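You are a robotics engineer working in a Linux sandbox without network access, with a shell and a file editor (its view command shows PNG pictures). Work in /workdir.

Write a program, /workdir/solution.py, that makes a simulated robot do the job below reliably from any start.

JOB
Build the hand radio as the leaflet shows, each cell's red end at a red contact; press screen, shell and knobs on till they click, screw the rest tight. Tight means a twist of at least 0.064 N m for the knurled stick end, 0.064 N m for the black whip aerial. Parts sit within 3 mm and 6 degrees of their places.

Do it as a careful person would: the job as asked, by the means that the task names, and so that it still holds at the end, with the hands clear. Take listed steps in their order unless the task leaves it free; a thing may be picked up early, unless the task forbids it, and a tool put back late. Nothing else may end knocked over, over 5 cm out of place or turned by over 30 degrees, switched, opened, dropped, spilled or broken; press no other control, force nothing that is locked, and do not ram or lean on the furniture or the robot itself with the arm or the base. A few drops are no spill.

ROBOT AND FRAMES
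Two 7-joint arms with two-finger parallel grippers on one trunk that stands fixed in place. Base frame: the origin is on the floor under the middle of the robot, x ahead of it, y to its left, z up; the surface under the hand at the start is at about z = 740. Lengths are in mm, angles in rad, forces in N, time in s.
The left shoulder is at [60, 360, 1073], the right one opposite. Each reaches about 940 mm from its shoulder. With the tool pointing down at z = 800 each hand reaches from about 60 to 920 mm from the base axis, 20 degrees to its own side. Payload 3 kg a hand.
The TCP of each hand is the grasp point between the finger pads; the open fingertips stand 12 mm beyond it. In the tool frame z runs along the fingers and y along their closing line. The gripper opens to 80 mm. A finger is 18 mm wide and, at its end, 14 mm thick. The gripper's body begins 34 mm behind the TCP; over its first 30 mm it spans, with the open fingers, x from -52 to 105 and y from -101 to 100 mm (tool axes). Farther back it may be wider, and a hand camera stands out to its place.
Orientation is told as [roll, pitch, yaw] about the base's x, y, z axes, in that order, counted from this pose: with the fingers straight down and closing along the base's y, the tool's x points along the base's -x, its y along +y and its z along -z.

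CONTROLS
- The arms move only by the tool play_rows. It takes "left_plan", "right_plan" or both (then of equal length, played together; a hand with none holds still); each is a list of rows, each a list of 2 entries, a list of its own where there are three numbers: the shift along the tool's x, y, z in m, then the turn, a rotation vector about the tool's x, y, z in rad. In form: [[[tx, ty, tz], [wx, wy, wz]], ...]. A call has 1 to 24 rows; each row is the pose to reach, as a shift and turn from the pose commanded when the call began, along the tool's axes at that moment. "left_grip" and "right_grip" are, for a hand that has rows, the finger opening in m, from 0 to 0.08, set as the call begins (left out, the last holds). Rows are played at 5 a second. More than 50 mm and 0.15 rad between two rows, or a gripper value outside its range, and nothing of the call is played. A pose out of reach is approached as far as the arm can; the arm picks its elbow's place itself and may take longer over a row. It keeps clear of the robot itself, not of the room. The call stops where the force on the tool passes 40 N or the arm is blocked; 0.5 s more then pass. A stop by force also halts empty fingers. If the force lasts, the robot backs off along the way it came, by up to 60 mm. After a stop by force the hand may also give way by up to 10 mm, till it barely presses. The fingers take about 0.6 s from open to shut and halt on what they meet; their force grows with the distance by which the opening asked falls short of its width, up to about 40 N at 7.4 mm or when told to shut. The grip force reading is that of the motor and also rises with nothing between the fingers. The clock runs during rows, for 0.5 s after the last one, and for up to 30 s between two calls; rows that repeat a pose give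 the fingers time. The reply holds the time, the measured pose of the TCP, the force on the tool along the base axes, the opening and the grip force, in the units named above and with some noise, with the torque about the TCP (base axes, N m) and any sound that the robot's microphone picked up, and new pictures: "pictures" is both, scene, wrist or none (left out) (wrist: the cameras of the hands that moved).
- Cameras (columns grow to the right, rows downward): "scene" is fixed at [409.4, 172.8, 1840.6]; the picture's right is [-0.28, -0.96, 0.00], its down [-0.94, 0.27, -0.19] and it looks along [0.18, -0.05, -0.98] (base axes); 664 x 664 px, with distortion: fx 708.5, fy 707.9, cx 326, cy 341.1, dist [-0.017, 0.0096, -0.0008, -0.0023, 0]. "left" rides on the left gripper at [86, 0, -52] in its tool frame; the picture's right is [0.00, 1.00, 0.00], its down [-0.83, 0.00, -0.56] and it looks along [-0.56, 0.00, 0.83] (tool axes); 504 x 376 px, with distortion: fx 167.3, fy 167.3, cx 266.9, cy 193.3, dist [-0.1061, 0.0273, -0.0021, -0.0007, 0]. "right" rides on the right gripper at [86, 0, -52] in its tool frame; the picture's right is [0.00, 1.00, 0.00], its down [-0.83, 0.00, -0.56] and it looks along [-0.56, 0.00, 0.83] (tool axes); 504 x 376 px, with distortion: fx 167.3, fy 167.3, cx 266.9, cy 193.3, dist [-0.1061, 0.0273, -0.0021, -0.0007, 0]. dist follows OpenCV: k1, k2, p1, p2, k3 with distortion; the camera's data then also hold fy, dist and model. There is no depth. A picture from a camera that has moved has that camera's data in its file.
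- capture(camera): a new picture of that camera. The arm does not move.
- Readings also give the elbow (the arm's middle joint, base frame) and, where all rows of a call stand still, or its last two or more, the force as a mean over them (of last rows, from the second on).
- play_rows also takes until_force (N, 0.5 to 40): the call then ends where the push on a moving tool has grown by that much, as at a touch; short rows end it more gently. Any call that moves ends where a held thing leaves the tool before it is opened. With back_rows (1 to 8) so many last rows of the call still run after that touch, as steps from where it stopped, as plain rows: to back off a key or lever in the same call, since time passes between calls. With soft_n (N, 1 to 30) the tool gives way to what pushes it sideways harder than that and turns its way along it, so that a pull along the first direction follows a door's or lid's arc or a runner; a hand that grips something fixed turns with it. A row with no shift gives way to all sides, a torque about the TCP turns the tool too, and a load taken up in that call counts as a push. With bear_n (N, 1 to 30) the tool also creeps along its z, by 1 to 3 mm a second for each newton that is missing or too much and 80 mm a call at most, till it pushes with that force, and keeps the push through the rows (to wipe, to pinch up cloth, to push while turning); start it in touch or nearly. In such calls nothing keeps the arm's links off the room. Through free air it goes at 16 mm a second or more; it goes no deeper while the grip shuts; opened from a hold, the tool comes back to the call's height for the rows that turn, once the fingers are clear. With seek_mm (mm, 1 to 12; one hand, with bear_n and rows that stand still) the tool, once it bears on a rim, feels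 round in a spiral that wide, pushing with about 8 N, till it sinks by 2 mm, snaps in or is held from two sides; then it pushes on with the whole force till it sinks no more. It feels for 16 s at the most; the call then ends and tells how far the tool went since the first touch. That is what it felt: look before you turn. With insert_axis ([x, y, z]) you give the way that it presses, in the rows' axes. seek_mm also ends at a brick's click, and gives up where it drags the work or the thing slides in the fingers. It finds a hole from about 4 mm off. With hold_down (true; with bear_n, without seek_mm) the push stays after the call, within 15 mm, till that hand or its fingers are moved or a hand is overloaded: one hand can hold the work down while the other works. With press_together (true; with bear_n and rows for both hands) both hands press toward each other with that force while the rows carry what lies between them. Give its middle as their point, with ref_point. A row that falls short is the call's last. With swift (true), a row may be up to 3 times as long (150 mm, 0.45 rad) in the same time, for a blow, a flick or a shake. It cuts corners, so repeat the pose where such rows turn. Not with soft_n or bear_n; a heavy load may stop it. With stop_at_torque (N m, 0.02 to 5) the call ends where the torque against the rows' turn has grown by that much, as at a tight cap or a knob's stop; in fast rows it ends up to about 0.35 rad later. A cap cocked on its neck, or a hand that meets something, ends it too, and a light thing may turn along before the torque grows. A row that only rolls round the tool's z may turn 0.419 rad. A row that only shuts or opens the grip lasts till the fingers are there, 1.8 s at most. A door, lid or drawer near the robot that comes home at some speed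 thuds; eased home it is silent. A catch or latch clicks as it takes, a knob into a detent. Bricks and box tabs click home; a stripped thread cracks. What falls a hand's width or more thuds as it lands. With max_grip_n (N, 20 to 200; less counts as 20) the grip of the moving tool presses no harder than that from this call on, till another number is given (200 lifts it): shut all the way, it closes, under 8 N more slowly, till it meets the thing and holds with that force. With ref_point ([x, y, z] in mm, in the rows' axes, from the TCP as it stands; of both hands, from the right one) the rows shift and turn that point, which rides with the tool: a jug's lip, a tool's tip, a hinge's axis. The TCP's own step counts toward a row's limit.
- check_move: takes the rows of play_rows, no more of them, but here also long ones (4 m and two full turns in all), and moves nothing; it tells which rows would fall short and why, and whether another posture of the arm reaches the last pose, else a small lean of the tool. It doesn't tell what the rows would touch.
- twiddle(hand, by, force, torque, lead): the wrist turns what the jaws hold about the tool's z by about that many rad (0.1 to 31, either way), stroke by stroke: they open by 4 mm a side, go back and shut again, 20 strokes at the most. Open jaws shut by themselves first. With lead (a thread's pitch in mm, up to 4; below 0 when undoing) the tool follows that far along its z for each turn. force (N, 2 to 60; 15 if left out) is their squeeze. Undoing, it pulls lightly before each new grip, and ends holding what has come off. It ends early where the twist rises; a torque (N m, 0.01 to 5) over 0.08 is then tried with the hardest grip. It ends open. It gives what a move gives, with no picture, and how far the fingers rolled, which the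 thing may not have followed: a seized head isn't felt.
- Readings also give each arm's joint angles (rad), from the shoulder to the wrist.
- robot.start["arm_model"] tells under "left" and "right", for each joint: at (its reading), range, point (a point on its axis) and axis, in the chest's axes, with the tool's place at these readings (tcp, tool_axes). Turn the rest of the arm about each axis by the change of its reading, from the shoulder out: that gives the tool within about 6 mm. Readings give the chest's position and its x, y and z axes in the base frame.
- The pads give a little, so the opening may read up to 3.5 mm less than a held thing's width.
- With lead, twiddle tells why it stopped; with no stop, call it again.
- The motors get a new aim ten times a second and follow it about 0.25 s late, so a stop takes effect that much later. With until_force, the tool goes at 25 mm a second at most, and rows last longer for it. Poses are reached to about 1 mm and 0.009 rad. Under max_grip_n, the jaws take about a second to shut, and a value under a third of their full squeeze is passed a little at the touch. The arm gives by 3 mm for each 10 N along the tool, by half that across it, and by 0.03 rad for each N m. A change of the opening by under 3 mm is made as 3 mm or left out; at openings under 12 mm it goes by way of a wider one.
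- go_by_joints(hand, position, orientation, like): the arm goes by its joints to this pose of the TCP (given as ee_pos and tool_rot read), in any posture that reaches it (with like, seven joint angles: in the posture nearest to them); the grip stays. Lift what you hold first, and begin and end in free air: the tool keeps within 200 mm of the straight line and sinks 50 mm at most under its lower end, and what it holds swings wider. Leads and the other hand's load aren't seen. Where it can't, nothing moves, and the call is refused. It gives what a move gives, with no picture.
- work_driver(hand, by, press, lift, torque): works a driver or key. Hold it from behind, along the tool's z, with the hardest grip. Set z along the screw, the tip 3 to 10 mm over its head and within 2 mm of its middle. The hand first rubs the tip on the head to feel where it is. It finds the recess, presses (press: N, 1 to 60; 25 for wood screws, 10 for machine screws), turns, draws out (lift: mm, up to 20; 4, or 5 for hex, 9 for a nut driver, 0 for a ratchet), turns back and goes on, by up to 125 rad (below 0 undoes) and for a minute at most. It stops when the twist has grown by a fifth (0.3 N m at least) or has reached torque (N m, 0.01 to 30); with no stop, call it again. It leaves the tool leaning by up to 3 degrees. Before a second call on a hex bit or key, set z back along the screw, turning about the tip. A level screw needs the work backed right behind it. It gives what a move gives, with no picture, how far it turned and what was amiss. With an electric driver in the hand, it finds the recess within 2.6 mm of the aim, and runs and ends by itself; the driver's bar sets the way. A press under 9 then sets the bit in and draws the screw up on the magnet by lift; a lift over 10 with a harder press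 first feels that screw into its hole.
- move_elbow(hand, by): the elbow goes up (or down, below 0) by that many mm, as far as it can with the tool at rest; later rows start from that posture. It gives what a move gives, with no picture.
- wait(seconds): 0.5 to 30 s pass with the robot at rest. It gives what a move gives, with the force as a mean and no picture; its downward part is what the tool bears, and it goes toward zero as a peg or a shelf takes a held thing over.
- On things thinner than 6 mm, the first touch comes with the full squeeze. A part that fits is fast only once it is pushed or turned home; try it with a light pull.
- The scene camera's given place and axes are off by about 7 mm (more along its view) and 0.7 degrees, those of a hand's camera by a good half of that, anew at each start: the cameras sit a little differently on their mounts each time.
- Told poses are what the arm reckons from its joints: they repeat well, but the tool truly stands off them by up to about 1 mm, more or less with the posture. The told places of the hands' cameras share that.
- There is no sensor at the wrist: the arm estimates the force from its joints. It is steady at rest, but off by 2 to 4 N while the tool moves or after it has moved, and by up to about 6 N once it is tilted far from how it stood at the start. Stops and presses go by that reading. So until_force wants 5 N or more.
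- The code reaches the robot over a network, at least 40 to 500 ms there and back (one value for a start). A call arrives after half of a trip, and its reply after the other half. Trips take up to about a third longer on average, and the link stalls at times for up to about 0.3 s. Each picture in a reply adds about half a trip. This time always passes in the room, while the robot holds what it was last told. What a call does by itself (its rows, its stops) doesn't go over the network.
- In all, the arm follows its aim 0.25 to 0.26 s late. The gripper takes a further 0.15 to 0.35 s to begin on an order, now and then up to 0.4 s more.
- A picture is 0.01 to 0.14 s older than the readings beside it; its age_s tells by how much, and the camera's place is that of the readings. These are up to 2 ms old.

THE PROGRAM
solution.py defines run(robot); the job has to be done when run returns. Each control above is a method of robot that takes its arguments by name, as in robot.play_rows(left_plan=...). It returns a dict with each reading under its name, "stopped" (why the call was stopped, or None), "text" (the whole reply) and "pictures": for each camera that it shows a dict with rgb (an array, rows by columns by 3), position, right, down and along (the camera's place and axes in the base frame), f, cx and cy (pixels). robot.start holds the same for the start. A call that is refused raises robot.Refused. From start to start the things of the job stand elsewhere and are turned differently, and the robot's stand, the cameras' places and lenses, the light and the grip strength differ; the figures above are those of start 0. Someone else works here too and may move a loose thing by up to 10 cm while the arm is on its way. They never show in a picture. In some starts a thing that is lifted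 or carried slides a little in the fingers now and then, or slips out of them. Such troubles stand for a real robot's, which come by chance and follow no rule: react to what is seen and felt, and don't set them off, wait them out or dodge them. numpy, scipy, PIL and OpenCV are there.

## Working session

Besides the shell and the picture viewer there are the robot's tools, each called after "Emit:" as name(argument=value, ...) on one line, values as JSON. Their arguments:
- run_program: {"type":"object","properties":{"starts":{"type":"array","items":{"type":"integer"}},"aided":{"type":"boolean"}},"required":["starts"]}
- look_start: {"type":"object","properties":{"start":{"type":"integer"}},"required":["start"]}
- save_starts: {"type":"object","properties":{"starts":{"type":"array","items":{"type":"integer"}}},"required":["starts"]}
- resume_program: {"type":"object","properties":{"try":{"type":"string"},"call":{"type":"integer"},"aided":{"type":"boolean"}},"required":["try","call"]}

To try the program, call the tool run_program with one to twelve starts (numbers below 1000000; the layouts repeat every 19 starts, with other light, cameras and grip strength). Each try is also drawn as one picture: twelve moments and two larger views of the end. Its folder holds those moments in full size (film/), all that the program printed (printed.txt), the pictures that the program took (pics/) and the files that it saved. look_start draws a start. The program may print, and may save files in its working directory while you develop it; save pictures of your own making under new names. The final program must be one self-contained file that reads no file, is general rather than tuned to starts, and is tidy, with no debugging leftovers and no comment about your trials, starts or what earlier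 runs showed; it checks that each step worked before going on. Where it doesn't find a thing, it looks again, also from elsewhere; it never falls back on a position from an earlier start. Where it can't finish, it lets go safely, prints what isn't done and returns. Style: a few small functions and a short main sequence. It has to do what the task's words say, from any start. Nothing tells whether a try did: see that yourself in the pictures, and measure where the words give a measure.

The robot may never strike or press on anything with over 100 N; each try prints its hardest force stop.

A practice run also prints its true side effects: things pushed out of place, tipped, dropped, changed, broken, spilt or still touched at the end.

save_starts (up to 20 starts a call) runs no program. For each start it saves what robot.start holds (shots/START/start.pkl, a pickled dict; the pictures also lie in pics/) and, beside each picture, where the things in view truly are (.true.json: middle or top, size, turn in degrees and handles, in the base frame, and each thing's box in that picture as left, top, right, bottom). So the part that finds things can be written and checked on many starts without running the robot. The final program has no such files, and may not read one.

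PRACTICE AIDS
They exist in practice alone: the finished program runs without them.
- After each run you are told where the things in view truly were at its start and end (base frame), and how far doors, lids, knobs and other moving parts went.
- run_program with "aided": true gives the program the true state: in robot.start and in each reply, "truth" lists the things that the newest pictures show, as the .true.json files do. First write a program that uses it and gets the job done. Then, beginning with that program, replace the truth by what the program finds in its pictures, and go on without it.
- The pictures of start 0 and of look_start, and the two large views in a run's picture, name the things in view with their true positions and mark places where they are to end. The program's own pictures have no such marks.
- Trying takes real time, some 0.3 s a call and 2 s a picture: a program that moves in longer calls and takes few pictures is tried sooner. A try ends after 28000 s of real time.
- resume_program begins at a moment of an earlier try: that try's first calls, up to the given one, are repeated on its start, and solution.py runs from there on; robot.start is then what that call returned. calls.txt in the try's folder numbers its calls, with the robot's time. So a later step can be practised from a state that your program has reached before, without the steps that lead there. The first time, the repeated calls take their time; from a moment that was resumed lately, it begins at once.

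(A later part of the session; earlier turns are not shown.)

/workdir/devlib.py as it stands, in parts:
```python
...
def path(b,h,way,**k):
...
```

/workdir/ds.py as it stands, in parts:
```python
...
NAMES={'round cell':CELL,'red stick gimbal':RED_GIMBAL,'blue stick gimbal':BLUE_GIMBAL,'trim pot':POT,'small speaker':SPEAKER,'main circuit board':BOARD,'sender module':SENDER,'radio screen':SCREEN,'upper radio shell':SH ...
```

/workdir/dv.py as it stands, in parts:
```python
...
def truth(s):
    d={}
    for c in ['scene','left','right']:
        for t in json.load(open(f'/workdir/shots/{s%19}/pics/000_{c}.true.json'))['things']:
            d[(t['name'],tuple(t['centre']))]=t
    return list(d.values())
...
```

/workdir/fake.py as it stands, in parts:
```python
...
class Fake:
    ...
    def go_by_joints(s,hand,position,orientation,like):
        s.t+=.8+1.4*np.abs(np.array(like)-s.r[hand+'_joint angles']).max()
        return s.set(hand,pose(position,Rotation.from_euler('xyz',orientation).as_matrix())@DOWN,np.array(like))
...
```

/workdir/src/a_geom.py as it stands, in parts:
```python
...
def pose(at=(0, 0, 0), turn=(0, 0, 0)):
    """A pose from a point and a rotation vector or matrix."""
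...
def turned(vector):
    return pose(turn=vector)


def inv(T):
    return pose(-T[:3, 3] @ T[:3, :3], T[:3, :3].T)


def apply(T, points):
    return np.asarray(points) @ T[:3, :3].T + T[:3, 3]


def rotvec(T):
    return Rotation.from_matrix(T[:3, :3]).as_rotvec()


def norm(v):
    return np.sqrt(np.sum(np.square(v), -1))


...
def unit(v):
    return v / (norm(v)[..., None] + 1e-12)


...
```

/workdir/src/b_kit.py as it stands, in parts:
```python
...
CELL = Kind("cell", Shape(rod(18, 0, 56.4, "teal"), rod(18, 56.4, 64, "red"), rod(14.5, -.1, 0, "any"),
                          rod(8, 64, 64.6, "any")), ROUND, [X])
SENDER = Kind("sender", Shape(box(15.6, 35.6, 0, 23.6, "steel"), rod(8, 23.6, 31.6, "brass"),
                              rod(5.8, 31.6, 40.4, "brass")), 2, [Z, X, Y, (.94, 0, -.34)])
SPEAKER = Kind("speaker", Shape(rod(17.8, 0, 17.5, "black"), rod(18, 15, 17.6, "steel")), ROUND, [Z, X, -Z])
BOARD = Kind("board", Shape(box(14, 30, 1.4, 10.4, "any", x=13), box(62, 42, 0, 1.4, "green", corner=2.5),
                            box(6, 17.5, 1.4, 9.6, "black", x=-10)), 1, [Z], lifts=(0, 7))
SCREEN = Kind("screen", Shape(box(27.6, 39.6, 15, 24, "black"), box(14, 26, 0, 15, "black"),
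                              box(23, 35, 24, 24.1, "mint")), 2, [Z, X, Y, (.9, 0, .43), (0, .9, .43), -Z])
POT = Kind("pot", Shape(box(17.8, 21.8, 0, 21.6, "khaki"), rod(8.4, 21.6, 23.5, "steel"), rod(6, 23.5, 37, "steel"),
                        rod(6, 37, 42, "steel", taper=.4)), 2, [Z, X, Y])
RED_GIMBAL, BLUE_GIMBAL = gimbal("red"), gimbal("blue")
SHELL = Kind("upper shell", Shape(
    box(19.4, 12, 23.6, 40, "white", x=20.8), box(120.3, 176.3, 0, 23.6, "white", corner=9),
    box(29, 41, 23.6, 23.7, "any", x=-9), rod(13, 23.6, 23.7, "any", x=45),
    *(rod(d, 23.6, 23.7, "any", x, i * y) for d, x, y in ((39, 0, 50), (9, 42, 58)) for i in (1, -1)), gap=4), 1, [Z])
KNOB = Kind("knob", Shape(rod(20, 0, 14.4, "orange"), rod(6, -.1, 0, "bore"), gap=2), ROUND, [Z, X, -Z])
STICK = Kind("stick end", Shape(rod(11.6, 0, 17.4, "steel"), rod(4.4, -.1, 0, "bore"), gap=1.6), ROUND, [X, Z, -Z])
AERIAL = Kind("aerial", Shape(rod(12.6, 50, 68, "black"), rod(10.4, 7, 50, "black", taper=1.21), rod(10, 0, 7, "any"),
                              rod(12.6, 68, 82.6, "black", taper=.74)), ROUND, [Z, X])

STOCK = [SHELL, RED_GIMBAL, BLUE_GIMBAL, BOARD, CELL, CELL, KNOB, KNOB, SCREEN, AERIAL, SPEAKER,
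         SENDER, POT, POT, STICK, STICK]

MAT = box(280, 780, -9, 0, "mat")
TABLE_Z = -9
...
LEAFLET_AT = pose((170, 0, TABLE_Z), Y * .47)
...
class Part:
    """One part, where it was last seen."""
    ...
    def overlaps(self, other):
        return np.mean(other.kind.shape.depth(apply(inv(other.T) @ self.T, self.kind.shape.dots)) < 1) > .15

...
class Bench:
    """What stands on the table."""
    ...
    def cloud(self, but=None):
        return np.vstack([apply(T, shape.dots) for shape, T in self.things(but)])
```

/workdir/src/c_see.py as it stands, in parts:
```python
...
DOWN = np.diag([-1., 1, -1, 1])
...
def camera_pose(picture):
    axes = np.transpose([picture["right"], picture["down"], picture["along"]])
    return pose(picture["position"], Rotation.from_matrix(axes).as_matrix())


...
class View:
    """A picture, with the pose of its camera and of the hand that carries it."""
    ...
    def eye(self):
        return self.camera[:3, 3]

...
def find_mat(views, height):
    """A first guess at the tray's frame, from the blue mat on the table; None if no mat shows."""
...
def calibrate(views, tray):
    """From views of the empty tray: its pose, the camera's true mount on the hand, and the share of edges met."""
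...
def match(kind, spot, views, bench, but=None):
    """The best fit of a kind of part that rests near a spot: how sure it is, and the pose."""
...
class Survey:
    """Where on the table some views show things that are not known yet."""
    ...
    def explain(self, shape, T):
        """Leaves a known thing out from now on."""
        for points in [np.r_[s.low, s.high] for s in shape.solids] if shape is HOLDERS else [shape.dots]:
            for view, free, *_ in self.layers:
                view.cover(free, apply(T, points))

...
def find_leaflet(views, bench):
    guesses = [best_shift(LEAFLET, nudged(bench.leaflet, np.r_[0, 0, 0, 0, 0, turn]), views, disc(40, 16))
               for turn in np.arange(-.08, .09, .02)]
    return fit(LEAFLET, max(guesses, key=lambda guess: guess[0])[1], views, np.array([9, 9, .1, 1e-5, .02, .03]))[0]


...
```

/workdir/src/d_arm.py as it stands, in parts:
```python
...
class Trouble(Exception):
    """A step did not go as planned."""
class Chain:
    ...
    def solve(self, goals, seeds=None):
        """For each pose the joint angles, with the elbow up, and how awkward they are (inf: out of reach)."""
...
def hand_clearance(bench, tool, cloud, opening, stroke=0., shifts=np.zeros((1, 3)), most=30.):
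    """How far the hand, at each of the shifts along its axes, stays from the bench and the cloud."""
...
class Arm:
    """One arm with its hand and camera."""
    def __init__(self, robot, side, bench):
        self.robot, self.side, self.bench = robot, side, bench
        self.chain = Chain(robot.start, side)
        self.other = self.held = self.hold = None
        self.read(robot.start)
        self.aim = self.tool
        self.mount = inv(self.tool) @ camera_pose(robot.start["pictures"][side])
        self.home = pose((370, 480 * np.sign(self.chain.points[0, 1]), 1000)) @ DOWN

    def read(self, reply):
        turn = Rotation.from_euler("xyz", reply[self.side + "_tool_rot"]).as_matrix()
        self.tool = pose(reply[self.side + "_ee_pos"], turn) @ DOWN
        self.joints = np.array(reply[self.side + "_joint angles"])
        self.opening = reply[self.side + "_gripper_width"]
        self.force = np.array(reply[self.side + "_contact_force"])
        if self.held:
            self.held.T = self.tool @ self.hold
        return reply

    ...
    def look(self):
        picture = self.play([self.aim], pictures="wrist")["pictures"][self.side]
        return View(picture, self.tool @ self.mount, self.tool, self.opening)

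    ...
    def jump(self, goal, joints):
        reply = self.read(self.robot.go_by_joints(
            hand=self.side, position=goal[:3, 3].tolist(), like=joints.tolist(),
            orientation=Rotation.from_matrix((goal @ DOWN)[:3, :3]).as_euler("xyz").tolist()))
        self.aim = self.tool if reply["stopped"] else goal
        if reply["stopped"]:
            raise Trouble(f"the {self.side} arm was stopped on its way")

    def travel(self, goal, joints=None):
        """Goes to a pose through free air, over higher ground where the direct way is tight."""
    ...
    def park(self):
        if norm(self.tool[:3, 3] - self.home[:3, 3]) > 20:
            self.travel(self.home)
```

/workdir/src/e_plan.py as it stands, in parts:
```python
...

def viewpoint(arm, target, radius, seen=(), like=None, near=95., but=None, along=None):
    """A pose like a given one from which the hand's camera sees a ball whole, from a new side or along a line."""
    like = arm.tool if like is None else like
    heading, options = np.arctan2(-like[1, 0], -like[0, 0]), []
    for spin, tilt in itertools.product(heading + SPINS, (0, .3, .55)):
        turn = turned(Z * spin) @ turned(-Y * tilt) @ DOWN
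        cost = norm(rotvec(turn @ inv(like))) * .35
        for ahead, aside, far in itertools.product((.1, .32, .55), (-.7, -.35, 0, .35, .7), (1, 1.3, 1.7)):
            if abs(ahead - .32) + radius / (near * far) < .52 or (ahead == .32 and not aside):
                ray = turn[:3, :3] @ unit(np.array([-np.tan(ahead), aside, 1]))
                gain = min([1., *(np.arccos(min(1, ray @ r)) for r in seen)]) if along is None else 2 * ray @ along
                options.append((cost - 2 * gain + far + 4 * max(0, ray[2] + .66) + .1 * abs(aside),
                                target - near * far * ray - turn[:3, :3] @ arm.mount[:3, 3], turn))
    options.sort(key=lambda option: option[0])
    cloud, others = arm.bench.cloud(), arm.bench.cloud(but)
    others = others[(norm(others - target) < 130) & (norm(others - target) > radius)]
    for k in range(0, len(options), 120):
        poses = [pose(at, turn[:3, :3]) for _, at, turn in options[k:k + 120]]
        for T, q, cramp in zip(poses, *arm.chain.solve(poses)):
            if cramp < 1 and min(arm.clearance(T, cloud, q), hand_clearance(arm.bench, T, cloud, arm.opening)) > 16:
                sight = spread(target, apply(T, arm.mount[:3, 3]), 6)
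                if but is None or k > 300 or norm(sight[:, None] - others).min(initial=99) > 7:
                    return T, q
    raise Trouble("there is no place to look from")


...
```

View /workdir/v/a.png

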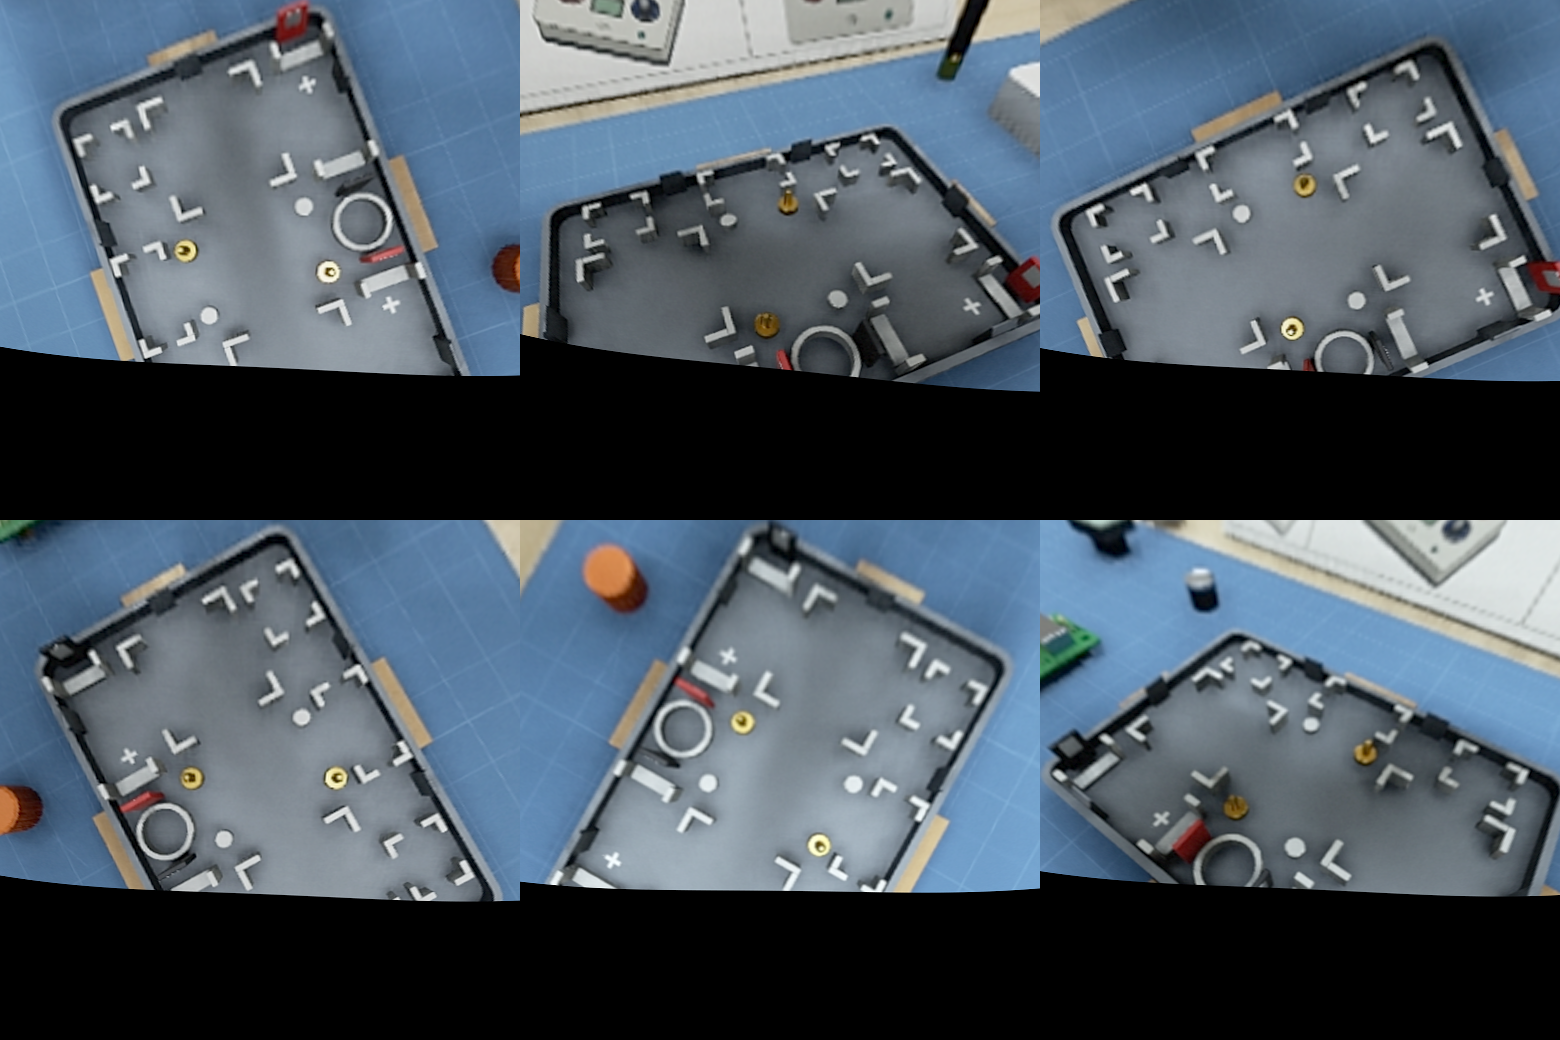

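```bash
cd /workdir && python - <<'E'
import re
p='src/d_arm.py'; s=open(p).read()
s=s.replace("""        self.other = self.held = self.hold = None
""","""        self.other = self.held = self.hold = None
        self.bias = np.eye(4)
""")
s=s.replace("self.tool = pose(reply[self.side + \"_ee_pos\"], turn) @ DOWN","self.tool = inv(self.bias) @ pose(reply[self.side + \"_ee_pos\"], turn) @ DOWN")
s=s.replace("""        reply = self.read(self.robot.go_by_joints(
            hand=self.side, position=goal[:3, 3].tolist(), like=joints.tolist(),
            orientation=Rotation.from_matrix((goal @ DOWN)[:3, :3]).as_euler("xyz").tolist()))
""","""        told = self.bias @ goal @ DOWN
        reply = self.read(self.robot.go_by_joints(
            hand=self.side, position=told[:3, 3].tolist(), like=joints.tolist(),
            orientation=Rotation.from_matrix(told[:3, :3]).as_euler("xyz").tolist()))
""")
open(p,'w').write(s)
E
cat > src/f_find.py <<'E'
from e_plan import *  # DEV


# ---------------------------------------------------------------- looking about

LOOKOUTS = [(-250, 140), (-230, 350), (-60, 400), (70, 380), (130, 270), (-80, 190), (60, 110)]
SURE = .19


def note(*words):  # DEV
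    pass  # DEV


def set_up(robot):
    """The bench as first guessed from the mat, and both arms."""
    bench = Bench(pose((700, 0, 740 - TABLE_Z)))
    bench.unknown = 95
    left, right = arms = [Arm(robot, side, bench) for side in ("left", "right")]
    left.other, right.other = right, left
    views = [View(picture, camera_pose(picture)) for picture in robot.start["pictures"].values()]
    tray = find_mat(views, 740)
    if tray is None:
        for arm in arms:
            arm.park()
        picture = robot.capture(camera="scene")["pictures"]["scene"]
        tray = find_mat(views + [View(picture, camera_pose(picture))] + [arm.look() for arm in arms], 740)
    if tray is None:
        raise Trouble("the mat was not found")
    bench.tray, bench.leaflet = tray, tray @ LEAFLET_AT
    return bench, arms


def look_at(arm, target, radius, **wishes):
    arm.travel(*viewpoint(arm, target, radius, **wishes))
    return arm.look()


def tray_views(arm, near, turns):
    """Views of the tray with the hand turned and tilted in several ways."""
    middle = apply(arm.bench.tray, 10 * Z)
    way = middle - arm.chain.points[0]
    likes = [turned(Z * (np.arctan2(way[1], way[0]) + spin)) @ turned(-Y * tilt) @ DOWN for spin, tilt in turns]
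    return [look_at(arm, middle, near * .42, like=like, near=near, firm=3) for like in likes]


def tune(arm, views):
    """Finds from views of the empty tray how the camera sits on the hand and how the arm's reckoning is off."""
    tray, mount, share = calibrate(views, arm.bench.tray)
    note("tune", arm.side, tray[:3, 3], rotvec(tray)[2], (inv(arm.mount) @ mount)[:3, 3], share)  # DEV
    if share < .5:
        raise Trouble("the lower shell was not found")
    if arm.side == "left":
        arm.bench.tray = tray
    change = tray @ inv(arm.bench.tray)
    arm.mount, arm.bias = mount, arm.bias @ change
    arm.tool, arm.aim = inv(change) @ arm.tool, inv(change) @ arm.aim
    for view in views:
        view.tool = inv(change) @ view.tool
        view.camera = view.tool @ mount


def scan(arm, spots):
    """Views from above some spots of the tray's frame, told for the left arm."""
    views, bench = [], arm.bench
    for x, y in spots:
        at = apply(bench.tray, (x, y if arm.side == "left" else -y, 130))
        poses = [pose(at, -Y * tilt) @ DOWN for tilt in (0, .2, .4, .6)]
        for T, q, cramp in zip(poses, *arm.chain.solve(poses)):
            if cramp < 1 and hand_clearance(bench, T, bench.cloud(), 80) > 12:
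                arm.travel(T, q)
                views.append(arm.look())
                break
    return views


def nearest_arm(arms, point):
    return min(arms, key=lambda arm: norm(point - arm.chain.points[0]) + .15 * norm(point - arm.tool[:3, 3]))


def inspect(arms, target, radius, count, but=None, seen=()):
    """Close views of a ball from different sides."""
    arm, views = nearest_arm(arms, target), []
    for _ in range(count):
        rays = [unit(target - view.eye) for view in [*seen, *views]]
        views.append(look_at(arm, target, radius, seen=rays, but=but, near=max(90, 1.7 * radius)))
    return views


def search(kind, wanted, survey, views, arms, tried):
    """Looks closely at the likeliest place for a kind of part; gives the part found there, of any wanted kind."""
    bench, spot = arms[0].bench, survey.spot(kind, tried)
    if spot is None:
        raise Trouble(f"no {kind.name} was found")
    tried.append(spot)
    close = inspect(arms, spot, kind.shape.size / 2 + 14, 2)
    rivals = [k for k in dict.fromkeys(wanted) if k is kind or (k in DULL and kind in DULL)]
    parts = [Part(k, *match(k, spot, close, bench)[::-1]) for k in rivals]
    note("search", kind.name, spot, [(p.kind.name, round(p.score, 2)) for p in parts])  # DEV
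    best = max(parts, key=lambda part: part.score * part.kind.shape.size ** .3)
    if best.score > SURE and not any(best.overlaps(part) for part in bench.parts):
        return best


def take_stock(views, arms):
    """Finds all parts on the bench."""
    bench, wanted = arms[0].bench, list(STOCK)
    survey, tried = Survey(views, bench), {kind: [] for kind in STOCK}
    while wanted:
        kind = wanted[0]
        if len(tried[kind]) > 8:
            raise Trouble(f"no {kind.name} was found")
        part = search(kind, wanted, survey, views, arms, tried[kind])
        if part:
            bench.parts.append(part)
            wanted.remove(part.kind)
            survey.explain(part.kind.shape, part.T)
            bench.unknown = max([np.ptp(k.shape.corners[:, 2]) for k in wanted], default=0)


def get_bearings(arms):
    bench, views, marks = arms[0].bench, [], {}
    for arm, sign in zip(arms, (1, -1)):
        marks[arm] = tray_views(arm, 175, [(-1.5 * sign, 0), (0, .55), (0, 0), (1.5 * sign, 0)])
        tune(arm, marks[arm])
        views += marks[arm] + scan(arm, LOOKOUTS)
    bench.leaflet = find_leaflet(views, bench)
    take_stock(views, arms)
    for arm, sign in zip(arms, (1, -1)):
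        tune(arm, marks[arm] + tray_views(arm, 110, [(-1.5 * sign, 0), (0, .55), (0, 0), (1.5 * sign, 0)]))
E
python - <<'E'
p='/workdir/src/e_plan.py'; s=open(p).read()
s=s.replace("near=95., but=None, along=None):","near=95., but=None, along=None, firm=.35):")
s=s.replace("cost = norm(rotvec(turn @ inv(like))) * .35","cost = norm(rotvec(turn @ inv(like))) * firm")
open(p,'w').write(s)
p='/workdir/src/b_kit.py'; s=open(p).read()
s=s.replace("""STOCK = [SHELL, RED_GIMBAL, BLUE_GIMBAL, BOARD, CELL, CELL, KNOB, KNOB, SCREEN, AERIAL, SPEAKER,
         SENDER, POT, POT, STICK, STICK]
""","""DULL = [AERIAL, SCREEN, SPEAKER, SENDER, POT, POT, STICK, STICK]
STOCK = [SHELL, RED_GIMBAL, BLUE_GIMBAL, BOARD, CELL, CELL, KNOB, KNOB] + DULL
""")
open(p,'w').write(s)
E
cat > devrun.py <<'E'
"""dev harness: call counter, trace, checkpoints"""
import os,sys,time,pickle,json,traceback,glob,io
sys.path[:0]=['/workdir','/workdir/src']
import numpy as np
np.set_printoptions(precision=2,suppress=True,linewidth=220)
import b_kit
KINDS={k.name:k for k in b_kit.STOCK}
def fmt(w):
    if isinstance(w,(float,np.floating)): return f'{w:.3g}' if abs(w)<100 else f'{w:.1f}'
    return str(w)
class Proxy:
    def __init__(s,robot):
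        s.r=robot; s.start=robot.start; s.Refused=robot.Refused; s.n=0; s.f=open('trace.txt','w',buffering=1); s.last=robot.start; s.truth={}; s.t0=time.time()
    def note(s,*w): print(f'#{s.n}',*map(fmt,w),file=s.f)
    def __getattr__(s,name):
        if name.startswith('__'): raise AttributeError(name)
        def call(**k):
            try: r=getattr(s.r,name)(**k)
            except s.Refused as e:
                print(f'  {s.n+1} {name} REFUSED {e}',file=s.f); raise
            s.n+=1; s.last=r
            side=k.get('hand') or ('left' if 'left_plan' in k else 'right' if 'right_plan' in k else 'left')
            o={a:(np.round(b,4).tolist() if not isinstance(b,str) else b) for a,b in k.items() if a not in('left_plan','right_plan','like','position','orientation','hand')}
            pl=k.get(side+'_plan'); mv=f'{len(pl)}x{np.array(pl[-1][0])*1000}' if pl else ''
            extra=[l for l in r.get('text','').split('\n') if l and not l.startswith(('left_','right_','chest','clock'))]
            try: print(f"  {s.n} t{r['clock']:.0f} {name[:5]} {side[0]} {mv} {o or ''} -> {np.array(r[side+'_ee_pos'])} F{np.array(r[side+'_contact_force'])} w{r[side+'_gripper_width']} {r['stopped'] or ''} {extra}",file=s.f)
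            except KeyError: print(f'  {s.n} {name}',file=s.f)
            return r
        return call
class P(pickle.Pickler):
    def persistent_id(s,o):
        if isinstance(o,Proxy): return 'robot'
        if isinstance(o,b_kit.Kind): return 'k:'+o.name
class U(pickle.Unpickler):
    def persistent_load(s,i): return s.robot if i=='robot' else KINDS[i[2:]]
def save(px,state,tag):
    P(open(f'ck_{px.n}_{tag.replace(" ","")}.pkl','wb')).dump(dict(state=state,n=px.n,clock=px.last['clock'])); px.note('CHECKPOINT',tag,'wall',time.time()-px.t0,'cpu',time.process_time())
def load(path,px=None):
    u=U(open(path,'rb')); u.robot=px; return u.load()
def resume(px):
    c=px.start['clock']
    if c<.01: return None
    tr=open('/workdir/resume.txt').read().split()
    f=[f for t in tr[::2] for f in glob.glob(f'/workdir/runs/{t}/ck_{tr[1]}_*.pkl')][0]
    d=load(f,px); px.n=d['n']; px.note('resumed',f,d['clock'],c); return d['state']
def hook(px):
    for name,m in list(sys.modules.items()):
        if getattr(m,'__file__',None) and '/workdir/src/' in m.__file__:
            m.note=px.note; m.checkpoint=lambda state,tag: save(px,state,tag); m.PX=px
E
cat > solution.py <<'E'
import sys
def run(robot):
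    sys.path[:0]=['/workdir','/workdir/src']
    import devrun, f_find as m, pickle
    px=devrun.Proxy(robot); devrun.hook(px)
    pickle.dump(robot.start.get('truth'),open('truth0.pkl','wb'))
    bench,arms=m.set_up(px)
    try: m.get_bearings(arms)
    finally:
        devrun.save(px,arms,'bearings')
E
cat src/c_see.py | grep -n "def " | head -50
```

```text
10:def hand_boxes(opening, stroke=0.):
20:def camera_pose(picture):
25:def lookup(image, pixels):
44:    def __init__(self, picture, camera, tool=None, opening=80.):
55:    def eye(self):
58:    def project(self, points):
67:    def cover(self, mask, points):
74:    def shows(self, points):
77:    def colours(self, points):
80:    def likeness(self, colour):
90:    def slopes(self):
103:    def edges(self, points, across, colours, reach):
132:def unhidden(view, points, others):
140:def sightings(view, shape, T, reach, others=()):
148:def robust_step(J, offset, weight, width, give, strayed):
157:def fit(shape, T, views, give=ANY_WAY, reaches=(3, 2, 2, 1.5, 1.2, 1.2), others=()):
170:def plan_view(view, T, half, gap):
177:def find_mat(views, height):
193:def spot_marks(view, tray):
204:def calibrate(views, tray):
234:def facing(shape, T, view):
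242:def hue_share(shape, T, views, others=()):
253:def best_shift(shape, T, views, shifts):
273:def postures(kind, spot, bench):
287:def levelled(kind, T):
296:def judge(kind, T, views, bench, others=()):
309:def disc(radius, count=8):
314:def match(kind, spot, views, bench, but=None):
334:    def __init__(self, views, bench, but=None):
351:    def explain(self, shape, T):
357:    def spot(self, kind, tried):
372:def find_leaflet(views, bench):
378:def drift(view, anchors, others):
```

Emit:
run_program(starts=[0,3], aided=true)

```text
start 0: the program crashed; ended at 139 s after 71 calls; force stops 0; side effects: none; picture: runs/007_start0/film.png
truly, at the start (base frame, mm): round cell middle [535.0, 378.0, 749.0], turned 106.0 degrees; red stick gimbal middle [719.0, 432.0, 773.0], turned 113.0 degrees; trim pot middle [539.0, 156.0, 761.0], turned -134.0 degrees; round cell middle [639.0, 355.0, 758.0], turned -90.0 degrees; blue stick gimbal middle [898.0, 415.0, 764.0], turned -51.0 degrees; trim pot middle [614.0, 430.0, 770.0], turned 25.0 degrees; small speaker middle [778.0, 181.0, 758.0], turned -10.0 degrees; main circuit board middle [681.0, 215.0, 761.0], turned -90.0 degrees; sender module middle [867.0, 321.0, 749.0], turned -44.0 degrees; radio screen middle [790.0, 290.0, 761.0], turned -90.0 degrees; upper radio shell middle [705.0, -195.0, 769.0], turned -90.0 degrees; orange trim knob middle [602.0, 90.0, 756.0], turned -24.0 degrees; orange trim knob middle [446.0, -63.0, 747.0], turned 19.0 degrees; knurled stick end middle [534.0, 29.0, 746.0], turned -105.0 degrees; knurled stick end middle [544.0, -131.0, 746.0], turned 162.0 degrees; black whip aerial middle [805.0, -110.0, 790.0], turned -90.0 degrees
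truly, at the end (base frame, mm): round cell middle [535.0, 378.0, 749.0], turned 106.0 degrees; red stick gimbal middle [719.0, 432.0, 773.0], turned 113.0 degrees; trim pot middle [539.0, 156.0, 761.0], turned -134.0 degrees; round cell middle [639.0, 355.0, 758.0], turned -90.0 degrees; blue stick gimbal middle [898.0, 415.0, 764.0], turned -51.0 degrees; trim pot middle [614.0, 430.0, 770.0], turned 25.0 degrees; small speaker middle [778.0, 181.0, 758.0], turned -10.0 degrees; main circuit board middle [681.0, 215.0, 761.0], turned -90.0 degrees; sender module middle [867.0, 321.0, 749.0], turned -44.0 degrees; radio screen middle [790.0, 290.0, 761.0], turned -90.0 degrees; upper radio shell middle [705.0, -195.0, 769.0], turned -90.0 degrees; orange trim knob middle [602.0, 90.0, 756.0], turned -24.0 degrees; orange trim knob middle [446.0, -63.0, 747.0], turned 19.0 degrees; knurled stick end middle [534.0, 29.0, 746.0], turned -105.0 degrees; knurled stick end middle [544.0, -131.0, 746.0], turned 162.0 degrees; black whip aerial middle [805.0, -110.0, 790.0], turned -90.0 degrees
Traceback (most recent call last):
  File "solution.py", line 8, in run
    try: m.get_bearings(arms)
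         ~~~~~~~~~~~~~~^^^^^^
  File "/workdir/src/f_find.py", line 127, in get_bearings
    take_stock(views, arms)
    ~~~~~~~~~~^^^^^^^^^^^^^
  File "/workdir/src/f_find.py", line 112, in take_stock
    part = search(kind, wanted, survey, views, arms, tried[kind])
  File "/workdir/src/f_find.py", line 95, in search
    close = inspect(arms, spot, kind.shape.size / 2 + 14, 2)
  File "/workdir/src/f_find.py", line 85, in inspect
    views.append(look_at(arm, target, radius, seen=rays, but=but, near=max(90, 1.7 * radius)))
                 ~~~~~~~^^^^^^^^^^^^^^^^^^^^^^^^^^^^^^^^^^^^^^^^^^^^^^^^^^^^^^^^^^^^^^^^^^^^^
  File "/workdir/src/f_find.py", line 34, in look_at
    arm.travel(*viewpoint(arm, target, radius, **wishes))
                ~~~~~~~~~^^^^^^^^^^^^^^^^^^^^^^^^^^^^^^^
  File "/workdir/src/e_plan.py", line 33, in viewpoint
    raise Trouble("there is no place to look from")
d_arm.Trouble: there is no place to look from

start 3: the program crashed; ended at 122 s after 71 calls; force stops 0; side effects: none; picture: runs/007_start3/film.png
truly, at the start (base frame, mm): round cell middle [501.0, 228.0, 756.0], turned -21.0 degrees; red stick gimbal middle [641.0, 281.0, 773.0], turned 55.0 degrees; trim pot middle [464.0, -89.0, 761.0], turned -160.0 degrees; round cell middle [589.0, 205.0, 758.0], turned -90.0 degrees; blue stick gimbal middle [665.0, 140.0, 773.0], turned -90.0 degrees; trim pot middle [493.0, 153.0, 761.0], turned -82.0 degrees; small speaker middle [739.0, -147.0, 758.0], turned -107.0 degrees; main circuit board middle [631.0, 65.0, 761.0], turned -90.0 degrees; sender module middle [743.0, 282.0, 769.0], turned -109.0 degrees; radio screen middle [740.0, 140.0, 761.0], turned -90.0 degrees; upper radio shell middle [655.0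, -345.0, 769.0], turned -90.0 degrees; orange trim knob middle [476.0, -245.0, 747.0], turned -63.0 degrees; orange trim knob middle [529.0, -198.0, 756.0], turned 17.0 degrees; knurled stick end middle [527.0, -154.0, 755.0], turned 173.0 degrees; knurled stick end middle [522.0, -233.0, 755.0], turned 156.0 degrees; black whip aerial middle [755.0, -260.0, 790.0], turned -90.0 degrees
truly, at the end (base frame, mm): round cell middle [501.0, 228.0, 756.0], turned -21.0 degrees; red stick gimbal middle [641.0, 281.0, 773.0], turned 55.0 degrees; trim pot middle [464.0, -89.0, 761.0], turned -160.0 degrees; round cell middle [589.0, 205.0, 758.0], turned -90.0 degrees; blue stick gimbal middle [665.0, 140.0, 773.0], turned -90.0 degrees; trim pot middle [493.0, 153.0, 761.0], turned -82.0 degrees; small speaker middle [739.0, -147.0, 758.0], turned -107.0 degrees; main circuit board middle [631.0, 65.0, 761.0], turned -90.0 degrees; sender module middle [743.0, 282.0, 769.0], turned -109.0 degrees; radio screen middle [740.0, 140.0, 761.0], turned -90.0 degrees; upper radio shell middle [655.0, -345.0, 769.0], turned -90.0 degrees; orange trim knob middle [476.0, -245.0, 747.0], turned -63.0 degrees; orange trim knob middle [529.0, -198.0, 756.0], turned 17.0 degrees; knurled stick end middle [527.0, -154.0, 755.0], turned 173.0 degrees; knurled stick end middle [522.0, -233.0, 755.0], turned 156.0 degrees; black whip aerial middle [755.0, -260.0, 790.0], turned -90.0 degrees
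Traceback (most recent call last):
  File "solution.py", line 8, in run
    try: m.get_bearings(arms)
         ~~~~~~~~~~~~~~^^^^^^
  File "/workdir/src/f_find.py", line 127, in get_bearings
    take_stock(views, arms)
    ~~~~~~~~~~^^^^^^^^^^^^^
  File "/workdir/src/f_find.py", line 112, in take_stock
    part = search(kind, wanted, survey, views, arms, tried[kind])
  File "/workdir/src/f_find.py", line 95, in search
    close = inspect(arms, spot, kind.shape.size / 2 + 14, 2)
  File "/workdir/src/f_find.py", line 85, in inspect
    views.append(look_at(arm, target, radius, seen=rays, but=but, near=max(90, 1.7 * radius)))
                 ~~~~~~~^^^^^^^^^^^^^^^^^^^^^^^^^^^^^^^^^^^^^^^^^^^^^^^^^^^^^^^^^^^^^^^^^^^^^
  File "/workdir/src/f_find.py", line 34, in look_at
    arm.travel(*viewpoint(arm, target, radius, **wishes))
                ~~~~~~~~~^^^^^^^^^^^^^^^^^^^^^^^^^^^^^^^
  File "/workdir/src/e_plan.py", line 33, in viewpoint
    raise Trouble("there is no place to look from")
d_arm.Trouble: there is no place to look from
```

```bash
cd /workdir && grep '^#' runs/007_start0/trace.txt; grep '^#' runs/007_start3/trace.txt; tail -8 runs/007_start0/trace.txt
```

```text
#9 tune left [700.64  50.95 749.73] -0.00686 [-4.59 -0.17 -4.94] 0.881
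#34 tune right [700.22  49.92 749.31] -0.00305 [-2.17  0.46 -3.49] 0.828
#52 search upper shell [ 718.99 -189.18  758.73] [('upper shell', np.float64(0.74))]
#59 search red gimbal [715.19 422.86 758.73] [('red gimbal', np.float64(0.37))]
#65 search blue gimbal [895.1  409.62 749.73] [('blue gimbal', np.float64(0.49))]
#71 search board [669.76 215.17 758.73] [('board', np.float64(0.62))]
#71 CHECKPOINT bearings wall 188.1 cpu 10.1
#9 tune left [ 649.58 -100.47  749.42] 0.00253 [-2.22  1.41 -3.89] 0.767
#34 tune right [ 650.23 -100.55  748.77] 0.00178 [-4.03  0.79 -4.59] 0.867
#52 search upper shell [ 670.19 -340.42  758.42] [('upper shell', np.float64(0.72))]
#59 search red gimbal [652.59 291.54 749.42] [('red gimbal', np.float64(0.53))]
#65 search blue gimbal [656.94 151.55 758.42] [('blue gimbal', np.float64(0.51))]
#71 search board [617.16  63.45 758.42] [('board', np.float64(0.42))]
#71 CHECKPOINT bearings wall 174.8 cpu 10.5
  66 t130 go_by l   -> [681.1 218.  881.3] F[-0.8 -0.2 -0.3] w80.0  []
  67 t131 play_ l 1x[0. 0. 0.] {'pictures': 'wrist'} -> [680.8 218.5 881.2] F[-0.8  0.  -0.5] w80.0  ["left joints allow a turn about the tool's z of: [4.887, -2.793]"]
  68 t134 go_by l   -> [596.9 237.2 939.8] F[-0.1  0.4  2.2] w80.0  []
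  69 t136 go_by l   -> [633.7 224.3 939.6] F[-1.4  1.6 -0.4] w80.0  []
  70 t138 go_by l   -> [718.6 205.2 874.7] F[-1.3  1.7 -0.3] w80.0  []
  71 t139 play_ l 1x[0. 0. 0.] {'pictures': 'wrist'} -> [718.5 205.2 874.6] F[-1.3  1.7 -0.2] w80.0  ["left joints allow a turn about the tool's z of: [5.76, -0.175]"]
#71 search board [669.76 215.17 758.73] [('board', np.float64(0.62))]
#71 CHECKPOINT bearings wall 188.1 cpu 10.1
```

```bash
cd /workdir && python - <<'E'
p='/workdir/src/e_plan.py'; s=open(p).read()
s=s.replace("(-.7, -.35, 0, .35, .7), (1, 1.3, 1.7)):","(-.7, -.35, 0, .35, .7), (1, 1.3, 1.7, 2.3)):")
open(p,'w').write(s)
p='/workdir/src/b_kit.py'; s=open(p).read()
s=s.replace("""STOCK = [SHELL, RED_GIMBAL, BLUE_GIMBAL, BOARD, CELL, CELL, KNOB, KNOB] + DULL
""","""STOCK = [SHELL, RED_GIMBAL, BLUE_GIMBAL, BOARD, CELL, CELL, KNOB, KNOB] + DULL
""")
open(p,'w').write(s)
p='/workdir/src/f_find.py'; s=open(p).read()
s=s.replace("""    tried.append(spot)
    close = inspect""","""    tried.append(spot)
    if kind not in DULL:
        part = Part(kind, *match(kind, spot, views, bench)[::-1])
        note("glance", kind.name, spot, part.score)  # DEV
        if part.score > 1.5 * SURE and not any(map(part.overlaps, bench.parts)):
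            return part
    close = inspect""")
s=s.replace("round(p.score, 2)","round(float(p.score), 2)")
s=s.replace("not any(best.overlaps(part) for part in bench.parts)","not any(map(best.overlaps, bench.parts))")
open(p,'w').write(s)
p='/workdir/devrun.py'; s=open(p).read()
s=s.replace("if l and not l.startswith(('left_','right_','chest','clock'))]","if l and not l.startswith(('left_','right_','chest','clock')) and 'joints allow a turn' not in l]")
open(p,'w').write(s)
E
cat > solution.py <<'E'
import sys,traceback
def run(robot):
    sys.path[:0]=['/workdir','/workdir/src']
    import devrun, f_find as m, pickle
    px=devrun.Proxy(robot); devrun.hook(px)
    pickle.dump(robot.start.get('truth'),open('truth0.pkl','wb'))
    bench,arms=m.set_up(px)
    try: m.get_bearings(arms)
    except Exception: px.note(traceback.format_exc())
    finally:
        devrun.save(px,arms,'bearings')
E
cat > chk.py <<'E'
import sys,glob,pickle
import devrun
from ds import *
from dv import truth
import e_plan
for r in sys.argv[1:]:
  for d in sorted(glob.glob(f'runs/{r}*')):
    s=int(d.split('start')[1]); f=sorted(glob.glob(d+'/ck_*bearings.pkl'))
    if not f: print(d,'no ck'); continue
    D=devrun.load(f[0]); arms=D['state']; B=arms[0].bench; out=[]
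    for t in truth(s):
        K=NAMES.get(t['name'])
        if K is None: continue
        P=[p for p in B.parts if p.kind is K]
        if not P: out.append(f'MISSING {K.name}'); continue
        p=min(P,key=lambda p:norm(p.middle-t['centre'])); e=p.middle-t['centre']; tl=np.degrees(np.arccos(p.T[2,2]))
        if norm(e)>2.5 or (K is not CELL and abs(tl-t['tilt'])>5): out.append(f"{K.name} {e} {tl:.0f}/{t['tilt']} s{p.score:.2f}")
    print(d,D['n'],round(D['clock']),B.tray[:3,3],out)
E
```

```text
(no output)
```

Emit:
run_program(starts=[0,3,8,11], aided=true)

```text
start 0: the program ran to its end; ended at 280 s after 130 calls; force stops 0; side effects: none; picture: runs/008_start0/film.png
truly, at the start (base frame, mm): round cell middle [535.0, 378.0, 749.0], turned 106.0 degrees; red stick gimbal middle [719.0, 432.0, 773.0], turned 113.0 degrees; trim pot middle [539.0, 156.0, 761.0], turned -134.0 degrees; round cell middle [639.0, 355.0, 758.0], turned -90.0 degrees; blue stick gimbal middle [898.0, 415.0, 764.0], turned -51.0 degrees; trim pot middle [614.0, 430.0, 770.0], turned 25.0 degrees; small speaker middle [778.0, 181.0, 758.0], turned -10.0 degrees; main circuit board middle [681.0, 215.0, 761.0], turned -90.0 degrees; sender module middle [867.0, 321.0, 749.0], turned -44.0 degrees; radio screen middle [790.0, 290.0, 761.0], turned -90.0 degrees; upper radio shell middle [705.0, -195.0, 769.0], turned -90.0 degrees; orange trim knob middle [602.0, 90.0, 756.0], turned -24.0 degrees; orange trim knob middle [446.0, -63.0, 747.0], turned 19.0 degrees; knurled stick end middle [534.0, 29.0, 746.0], turned -105.0 degrees; knurled stick end middle [544.0, -131.0, 746.0], turned 162.0 degrees; black whip aerial middle [805.0, -110.0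, 790.0], turned -90.0 degrees
truly, at the end (base frame, mm): round cell middle [535.0, 378.0, 749.0], turned 106.0 degrees; red stick gimbal middle [719.0, 432.0, 773.0], turned 113.0 degrees; trim pot middle [539.0, 156.0, 761.0], turned -134.0 degrees; round cell middle [639.0, 355.0, 758.0], turned -90.0 degrees; blue stick gimbal middle [898.0, 415.0, 764.0], turned -51.0 degrees; trim pot middle [614.0, 430.0, 770.0], turned 25.0 degrees; small speaker middle [778.0, 181.0, 758.0], turned -10.0 degrees; main circuit board middle [681.0, 215.0, 761.0], turned -90.0 degrees; sender module middle [867.0, 321.0, 749.0], turned -44.0 degrees; radio screen middle [790.0, 290.0, 761.0], turned -90.0 degrees; upper radio shell middle [705.0, -195.0, 769.0], turned -90.0 degrees; orange trim knob middle [602.0, 90.0, 756.0], turned -24.0 degrees; orange trim knob middle [446.0, -63.0, 747.0], turned 19.0 degrees; knurled stick end middle [534.0, 29.0, 746.0], turned -105.0 degrees; knurled stick end middle [544.0, -131.0, 746.0], turned 162.0 degrees; black whip aerial middle [805.0, -110.0, 790.0], turned -90.0 degrees

start 3: the program ran to its end; ended at 268 s after 136 calls; force stops 0; side effects: none; picture: runs/008_start3/film.png
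truly, at the start (base frame, mm): round cell middle [501.0, 228.0, 756.0], turned -21.0 degrees; red stick gimbal middle [641.0, 281.0, 773.0], turned 55.0 degrees; trim pot middle [464.0, -89.0, 761.0], turned -160.0 degrees; round cell middle [589.0, 205.0, 758.0], turned -90.0 degrees; blue stick gimbal middle [665.0, 140.0, 773.0], turned -90.0 degrees; trim pot middle [493.0, 153.0, 761.0], turned -82.0 degrees; small speaker middle [739.0, -147.0, 758.0], turned -107.0 degrees; main circuit board middle [631.0, 65.0, 761.0], turned -90.0 degrees; sender module middle [743.0, 282.0, 769.0], turned -109.0 degrees; radio screen middle [740.0, 140.0, 761.0], turned -90.0 degrees; upper radio shell middle [655.0, -345.0, 769.0], turned -90.0 degrees; orange trim knob middle [476.0, -245.0, 747.0], turned -63.0 degrees; orange trim knob middle [529.0, -198.0, 756.0], turned 17.0 degrees; knurled stick end middle [527.0, -154.0, 755.0], turned 173.0 degrees; knurled stick end middle [522.0, -233.0, 755.0], turned 156.0 degrees; black whip aerial middle [755.0, -260.0, 790.0], turned -90.0 degrees
truly, at the end (base frame, mm): round cell middle [501.0, 228.0, 756.0], turned -21.0 degrees; red stick gimbal middle [641.0, 281.0, 773.0], turned 55.0 degrees; trim pot middle [464.0, -89.0, 761.0], turned -160.0 degrees; round cell middle [589.0, 205.0, 758.0], turned -90.0 degrees; blue stick gimbal middle [665.0, 140.0, 773.0], turned -90.0 degrees; trim pot middle [493.0, 153.0, 761.0], turned -82.0 degrees; small speaker middle [739.0, -147.0, 758.0], turned -107.0 degrees; main circuit board middle [631.0, 65.0, 761.0], turned -90.0 degrees; sender module middle [743.0, 282.0, 769.0], turned -109.0 degrees; radio screen middle [721.0, 218.0, 761.0], turned -85.0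 degrees; upper radio shell middle [655.0, -345.0, 769.0], turned -90.0 degrees; orange trim knob middle [476.0, -245.0, 747.0], turned -63.0 degrees; orange trim knob middle [529.0, -198.0, 756.0], turned 17.0 degrees; knurled stick end middle [526.0, -154.0, 755.0], turned 178.0 degrees; knurled stick end middle [521.0, -233.0, 755.0], turned 151.0 degrees; black whip aerial middle [755.0, -260.0, 790.0], turned -90.0 degrees

start 8: the program ran to its end; ended at 279 s after 120 calls; force stops 0; side effects: none; picture: runs/008_start8/film.png
truly, at the start (base frame, mm): round cell middle [439.0, 114.0, 749.0], turned -37.0 degrees; red stick gimbal middle [628.0, 465.0, 764.0], turned -3.0 degrees; trim pot middle [496.0, 160.0, 761.0], turned -88.0 degrees; round cell middle [589.0, 305.0, 758.0], turned -90.0 degrees; blue stick gimbal middle [665.0, 240.0, 773.0], turned -90.0 degrees; trim pot middle [535.0, 73.0, 770.0], turned 118.0 degrees; small speaker middle [735.0, 24.0, 758.0], turned 162.0 degrees; main circuit board middle [631.0, 165.0, 761.0], turned -90.0 degrees; sender module middle [850.0, 347.0, 760.0], turned -15.0 degrees; radio screen middle [710.0, 376.0, 761.0], turned 163.0 degrees; upper radio shell middle [655.0, -245.0, 769.0], turned -90.0 degrees; orange trim knob middle [529.0, -21.0, 756.0], turned -156.0 degrees; orange trim knob middle [570.0, -371.0, 756.0], turned -146.0 degrees; knurled stick end middle [477.0, -107.0, 746.0], turned 70.0 degrees; knurled stick end middle [407.0, -200.0, 746.0], turned -66.0 degrees; black whip aerial middle [755.0, -160.0, 790.0], turned -90.0 degrees
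truly, at the end (base frame, mm): round cell middle [439.0, 114.0, 749.0], turned -37.0 degrees; trim pot middle [496.0, 160.0, 761.0], turned -88.0 degrees; round cell middle [589.0, 305.0, 758.0], turned -90.0 degrees; blue stick gimbal middle [665.0, 240.0, 773.0], turned -90.0 degrees; trim pot middle [535.0, 73.0, 770.0], turned 118.0 degrees; small speaker middle [735.0, 24.0, 758.0], turned 162.0 degrees; main circuit board middle [631.0, 165.0, 761.0], turned -90.0 degrees; sender module middle [850.0, 347.0, 760.0], turned -15.0 degrees; radio screen middle [710.0, 376.0, 761.0], turned 163.0 degrees; upper radio shell middle [655.0, -245.0, 769.0], turned -90.0 degrees; orange trim knob middle [529.0, -21.0, 756.0], turned -156.0 degrees; orange trim knob middle [570.0, -371.0, 756.0], turned -146.0 degrees; knurled stick end middle [477.0, -107.0, 746.0], turned 70.0 degrees; knurled stick end middle [407.0, -200.0, 746.0], turned -66.0 degrees; black whip aerial middle [755.0, -160.0, 790.0], turned -90.0 degrees; lower radio shell middle [650.0, 0.0, 759.0], turned -90.0 degrees

start 11: the program ran to its end; ended at 257 s after 133 calls; force stops 0; side effects: none; picture: runs/008_start11/film.png
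truly, at the start (base frame, mm): round cell middle [433.0, 180.0, 749.0], turned 99.0 degrees; red stick gimbal middle [649.0, 328.0, 773.0], turned -173.0 degrees; trim pot middle [540.0, -67.0, 770.0], turned 125.0 degrees; round cell middle [589.0, 255.0, 758.0], turned -90.0 degrees; blue stick gimbal middle [665.0, 190.0, 773.0], turned -90.0 degrees; trim pot middle [526.0, 9.0, 770.0], turned 158.0 degrees; small speaker middle [756.0, 100.0, 758.0], turned 97.0 degrees; main circuit board middle [631.0, 115.0, 761.0], turned -90.0 degrees; sender module middle [858.0, 185.0, 760.0], turned -21.0 degrees; radio screen middle [747.0, 326.0, 761.0], turned 136.0 degrees; upper radio shell middle [655.0, -295.0, 769.0], turned -90.0 degrees; orange trim knob middle [446.0, -173.0, 747.0], turned -16.0 degrees; orange trim knob middle [421.0, -239.0, 747.0], turned 105.0 degrees; knurled stick end middle [473.0, -49.0, 746.0], turned 131.0 degrees; knurled stick end middle [527.0, -205.0, 755.0], turned 47.0 degrees; black whip aerial middle [755.0, -210.0, 790.0], turned -90.0 degrees
truly, at the end (base frame, mm): round cell middle [433.0, 180.0, 749.0], turned 99.0 degrees; red stick gimbal middle [649.0, 328.0, 773.0], turned -173.0 degrees; trim pot middle [540.0, -67.0, 770.0], turned 125.0 degrees; round cell middle [589.0, 255.0, 758.0], turned -90.0 degrees; blue stick gimbal middle [665.0, 190.0, 773.0], turned -90.0 degrees; trim pot middle [526.0, 9.0, 770.0], turned 158.0 degrees; small speaker middle [756.0, 100.0, 758.0], turned 97.0 degrees; main circuit board middle [631.0, 115.0, 761.0], turned -90.0 degrees; sender module middle [858.0, 185.0, 760.0], turned -21.0 degrees; radio screen middle [747.0, 326.0, 761.0], turned 136.0 degrees; upper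 radio shell middle [655.0, -295.0, 769.0], turned -90.0 degrees; orange trim knob middle [446.0, -173.0, 747.0], turned -16.0 degrees; orange trim knob middle [421.0, -239.0, 747.0], turned 105.0 degrees; knurled stick end middle [473.0, -49.0, 746.0], turned 131.0 degrees; knurled stick end middle [527.0, -205.0, 755.0], turned 47.0 degrees; black whip aerial middle [755.0, -210.0, 790.0], turned -90.0 degrees
```

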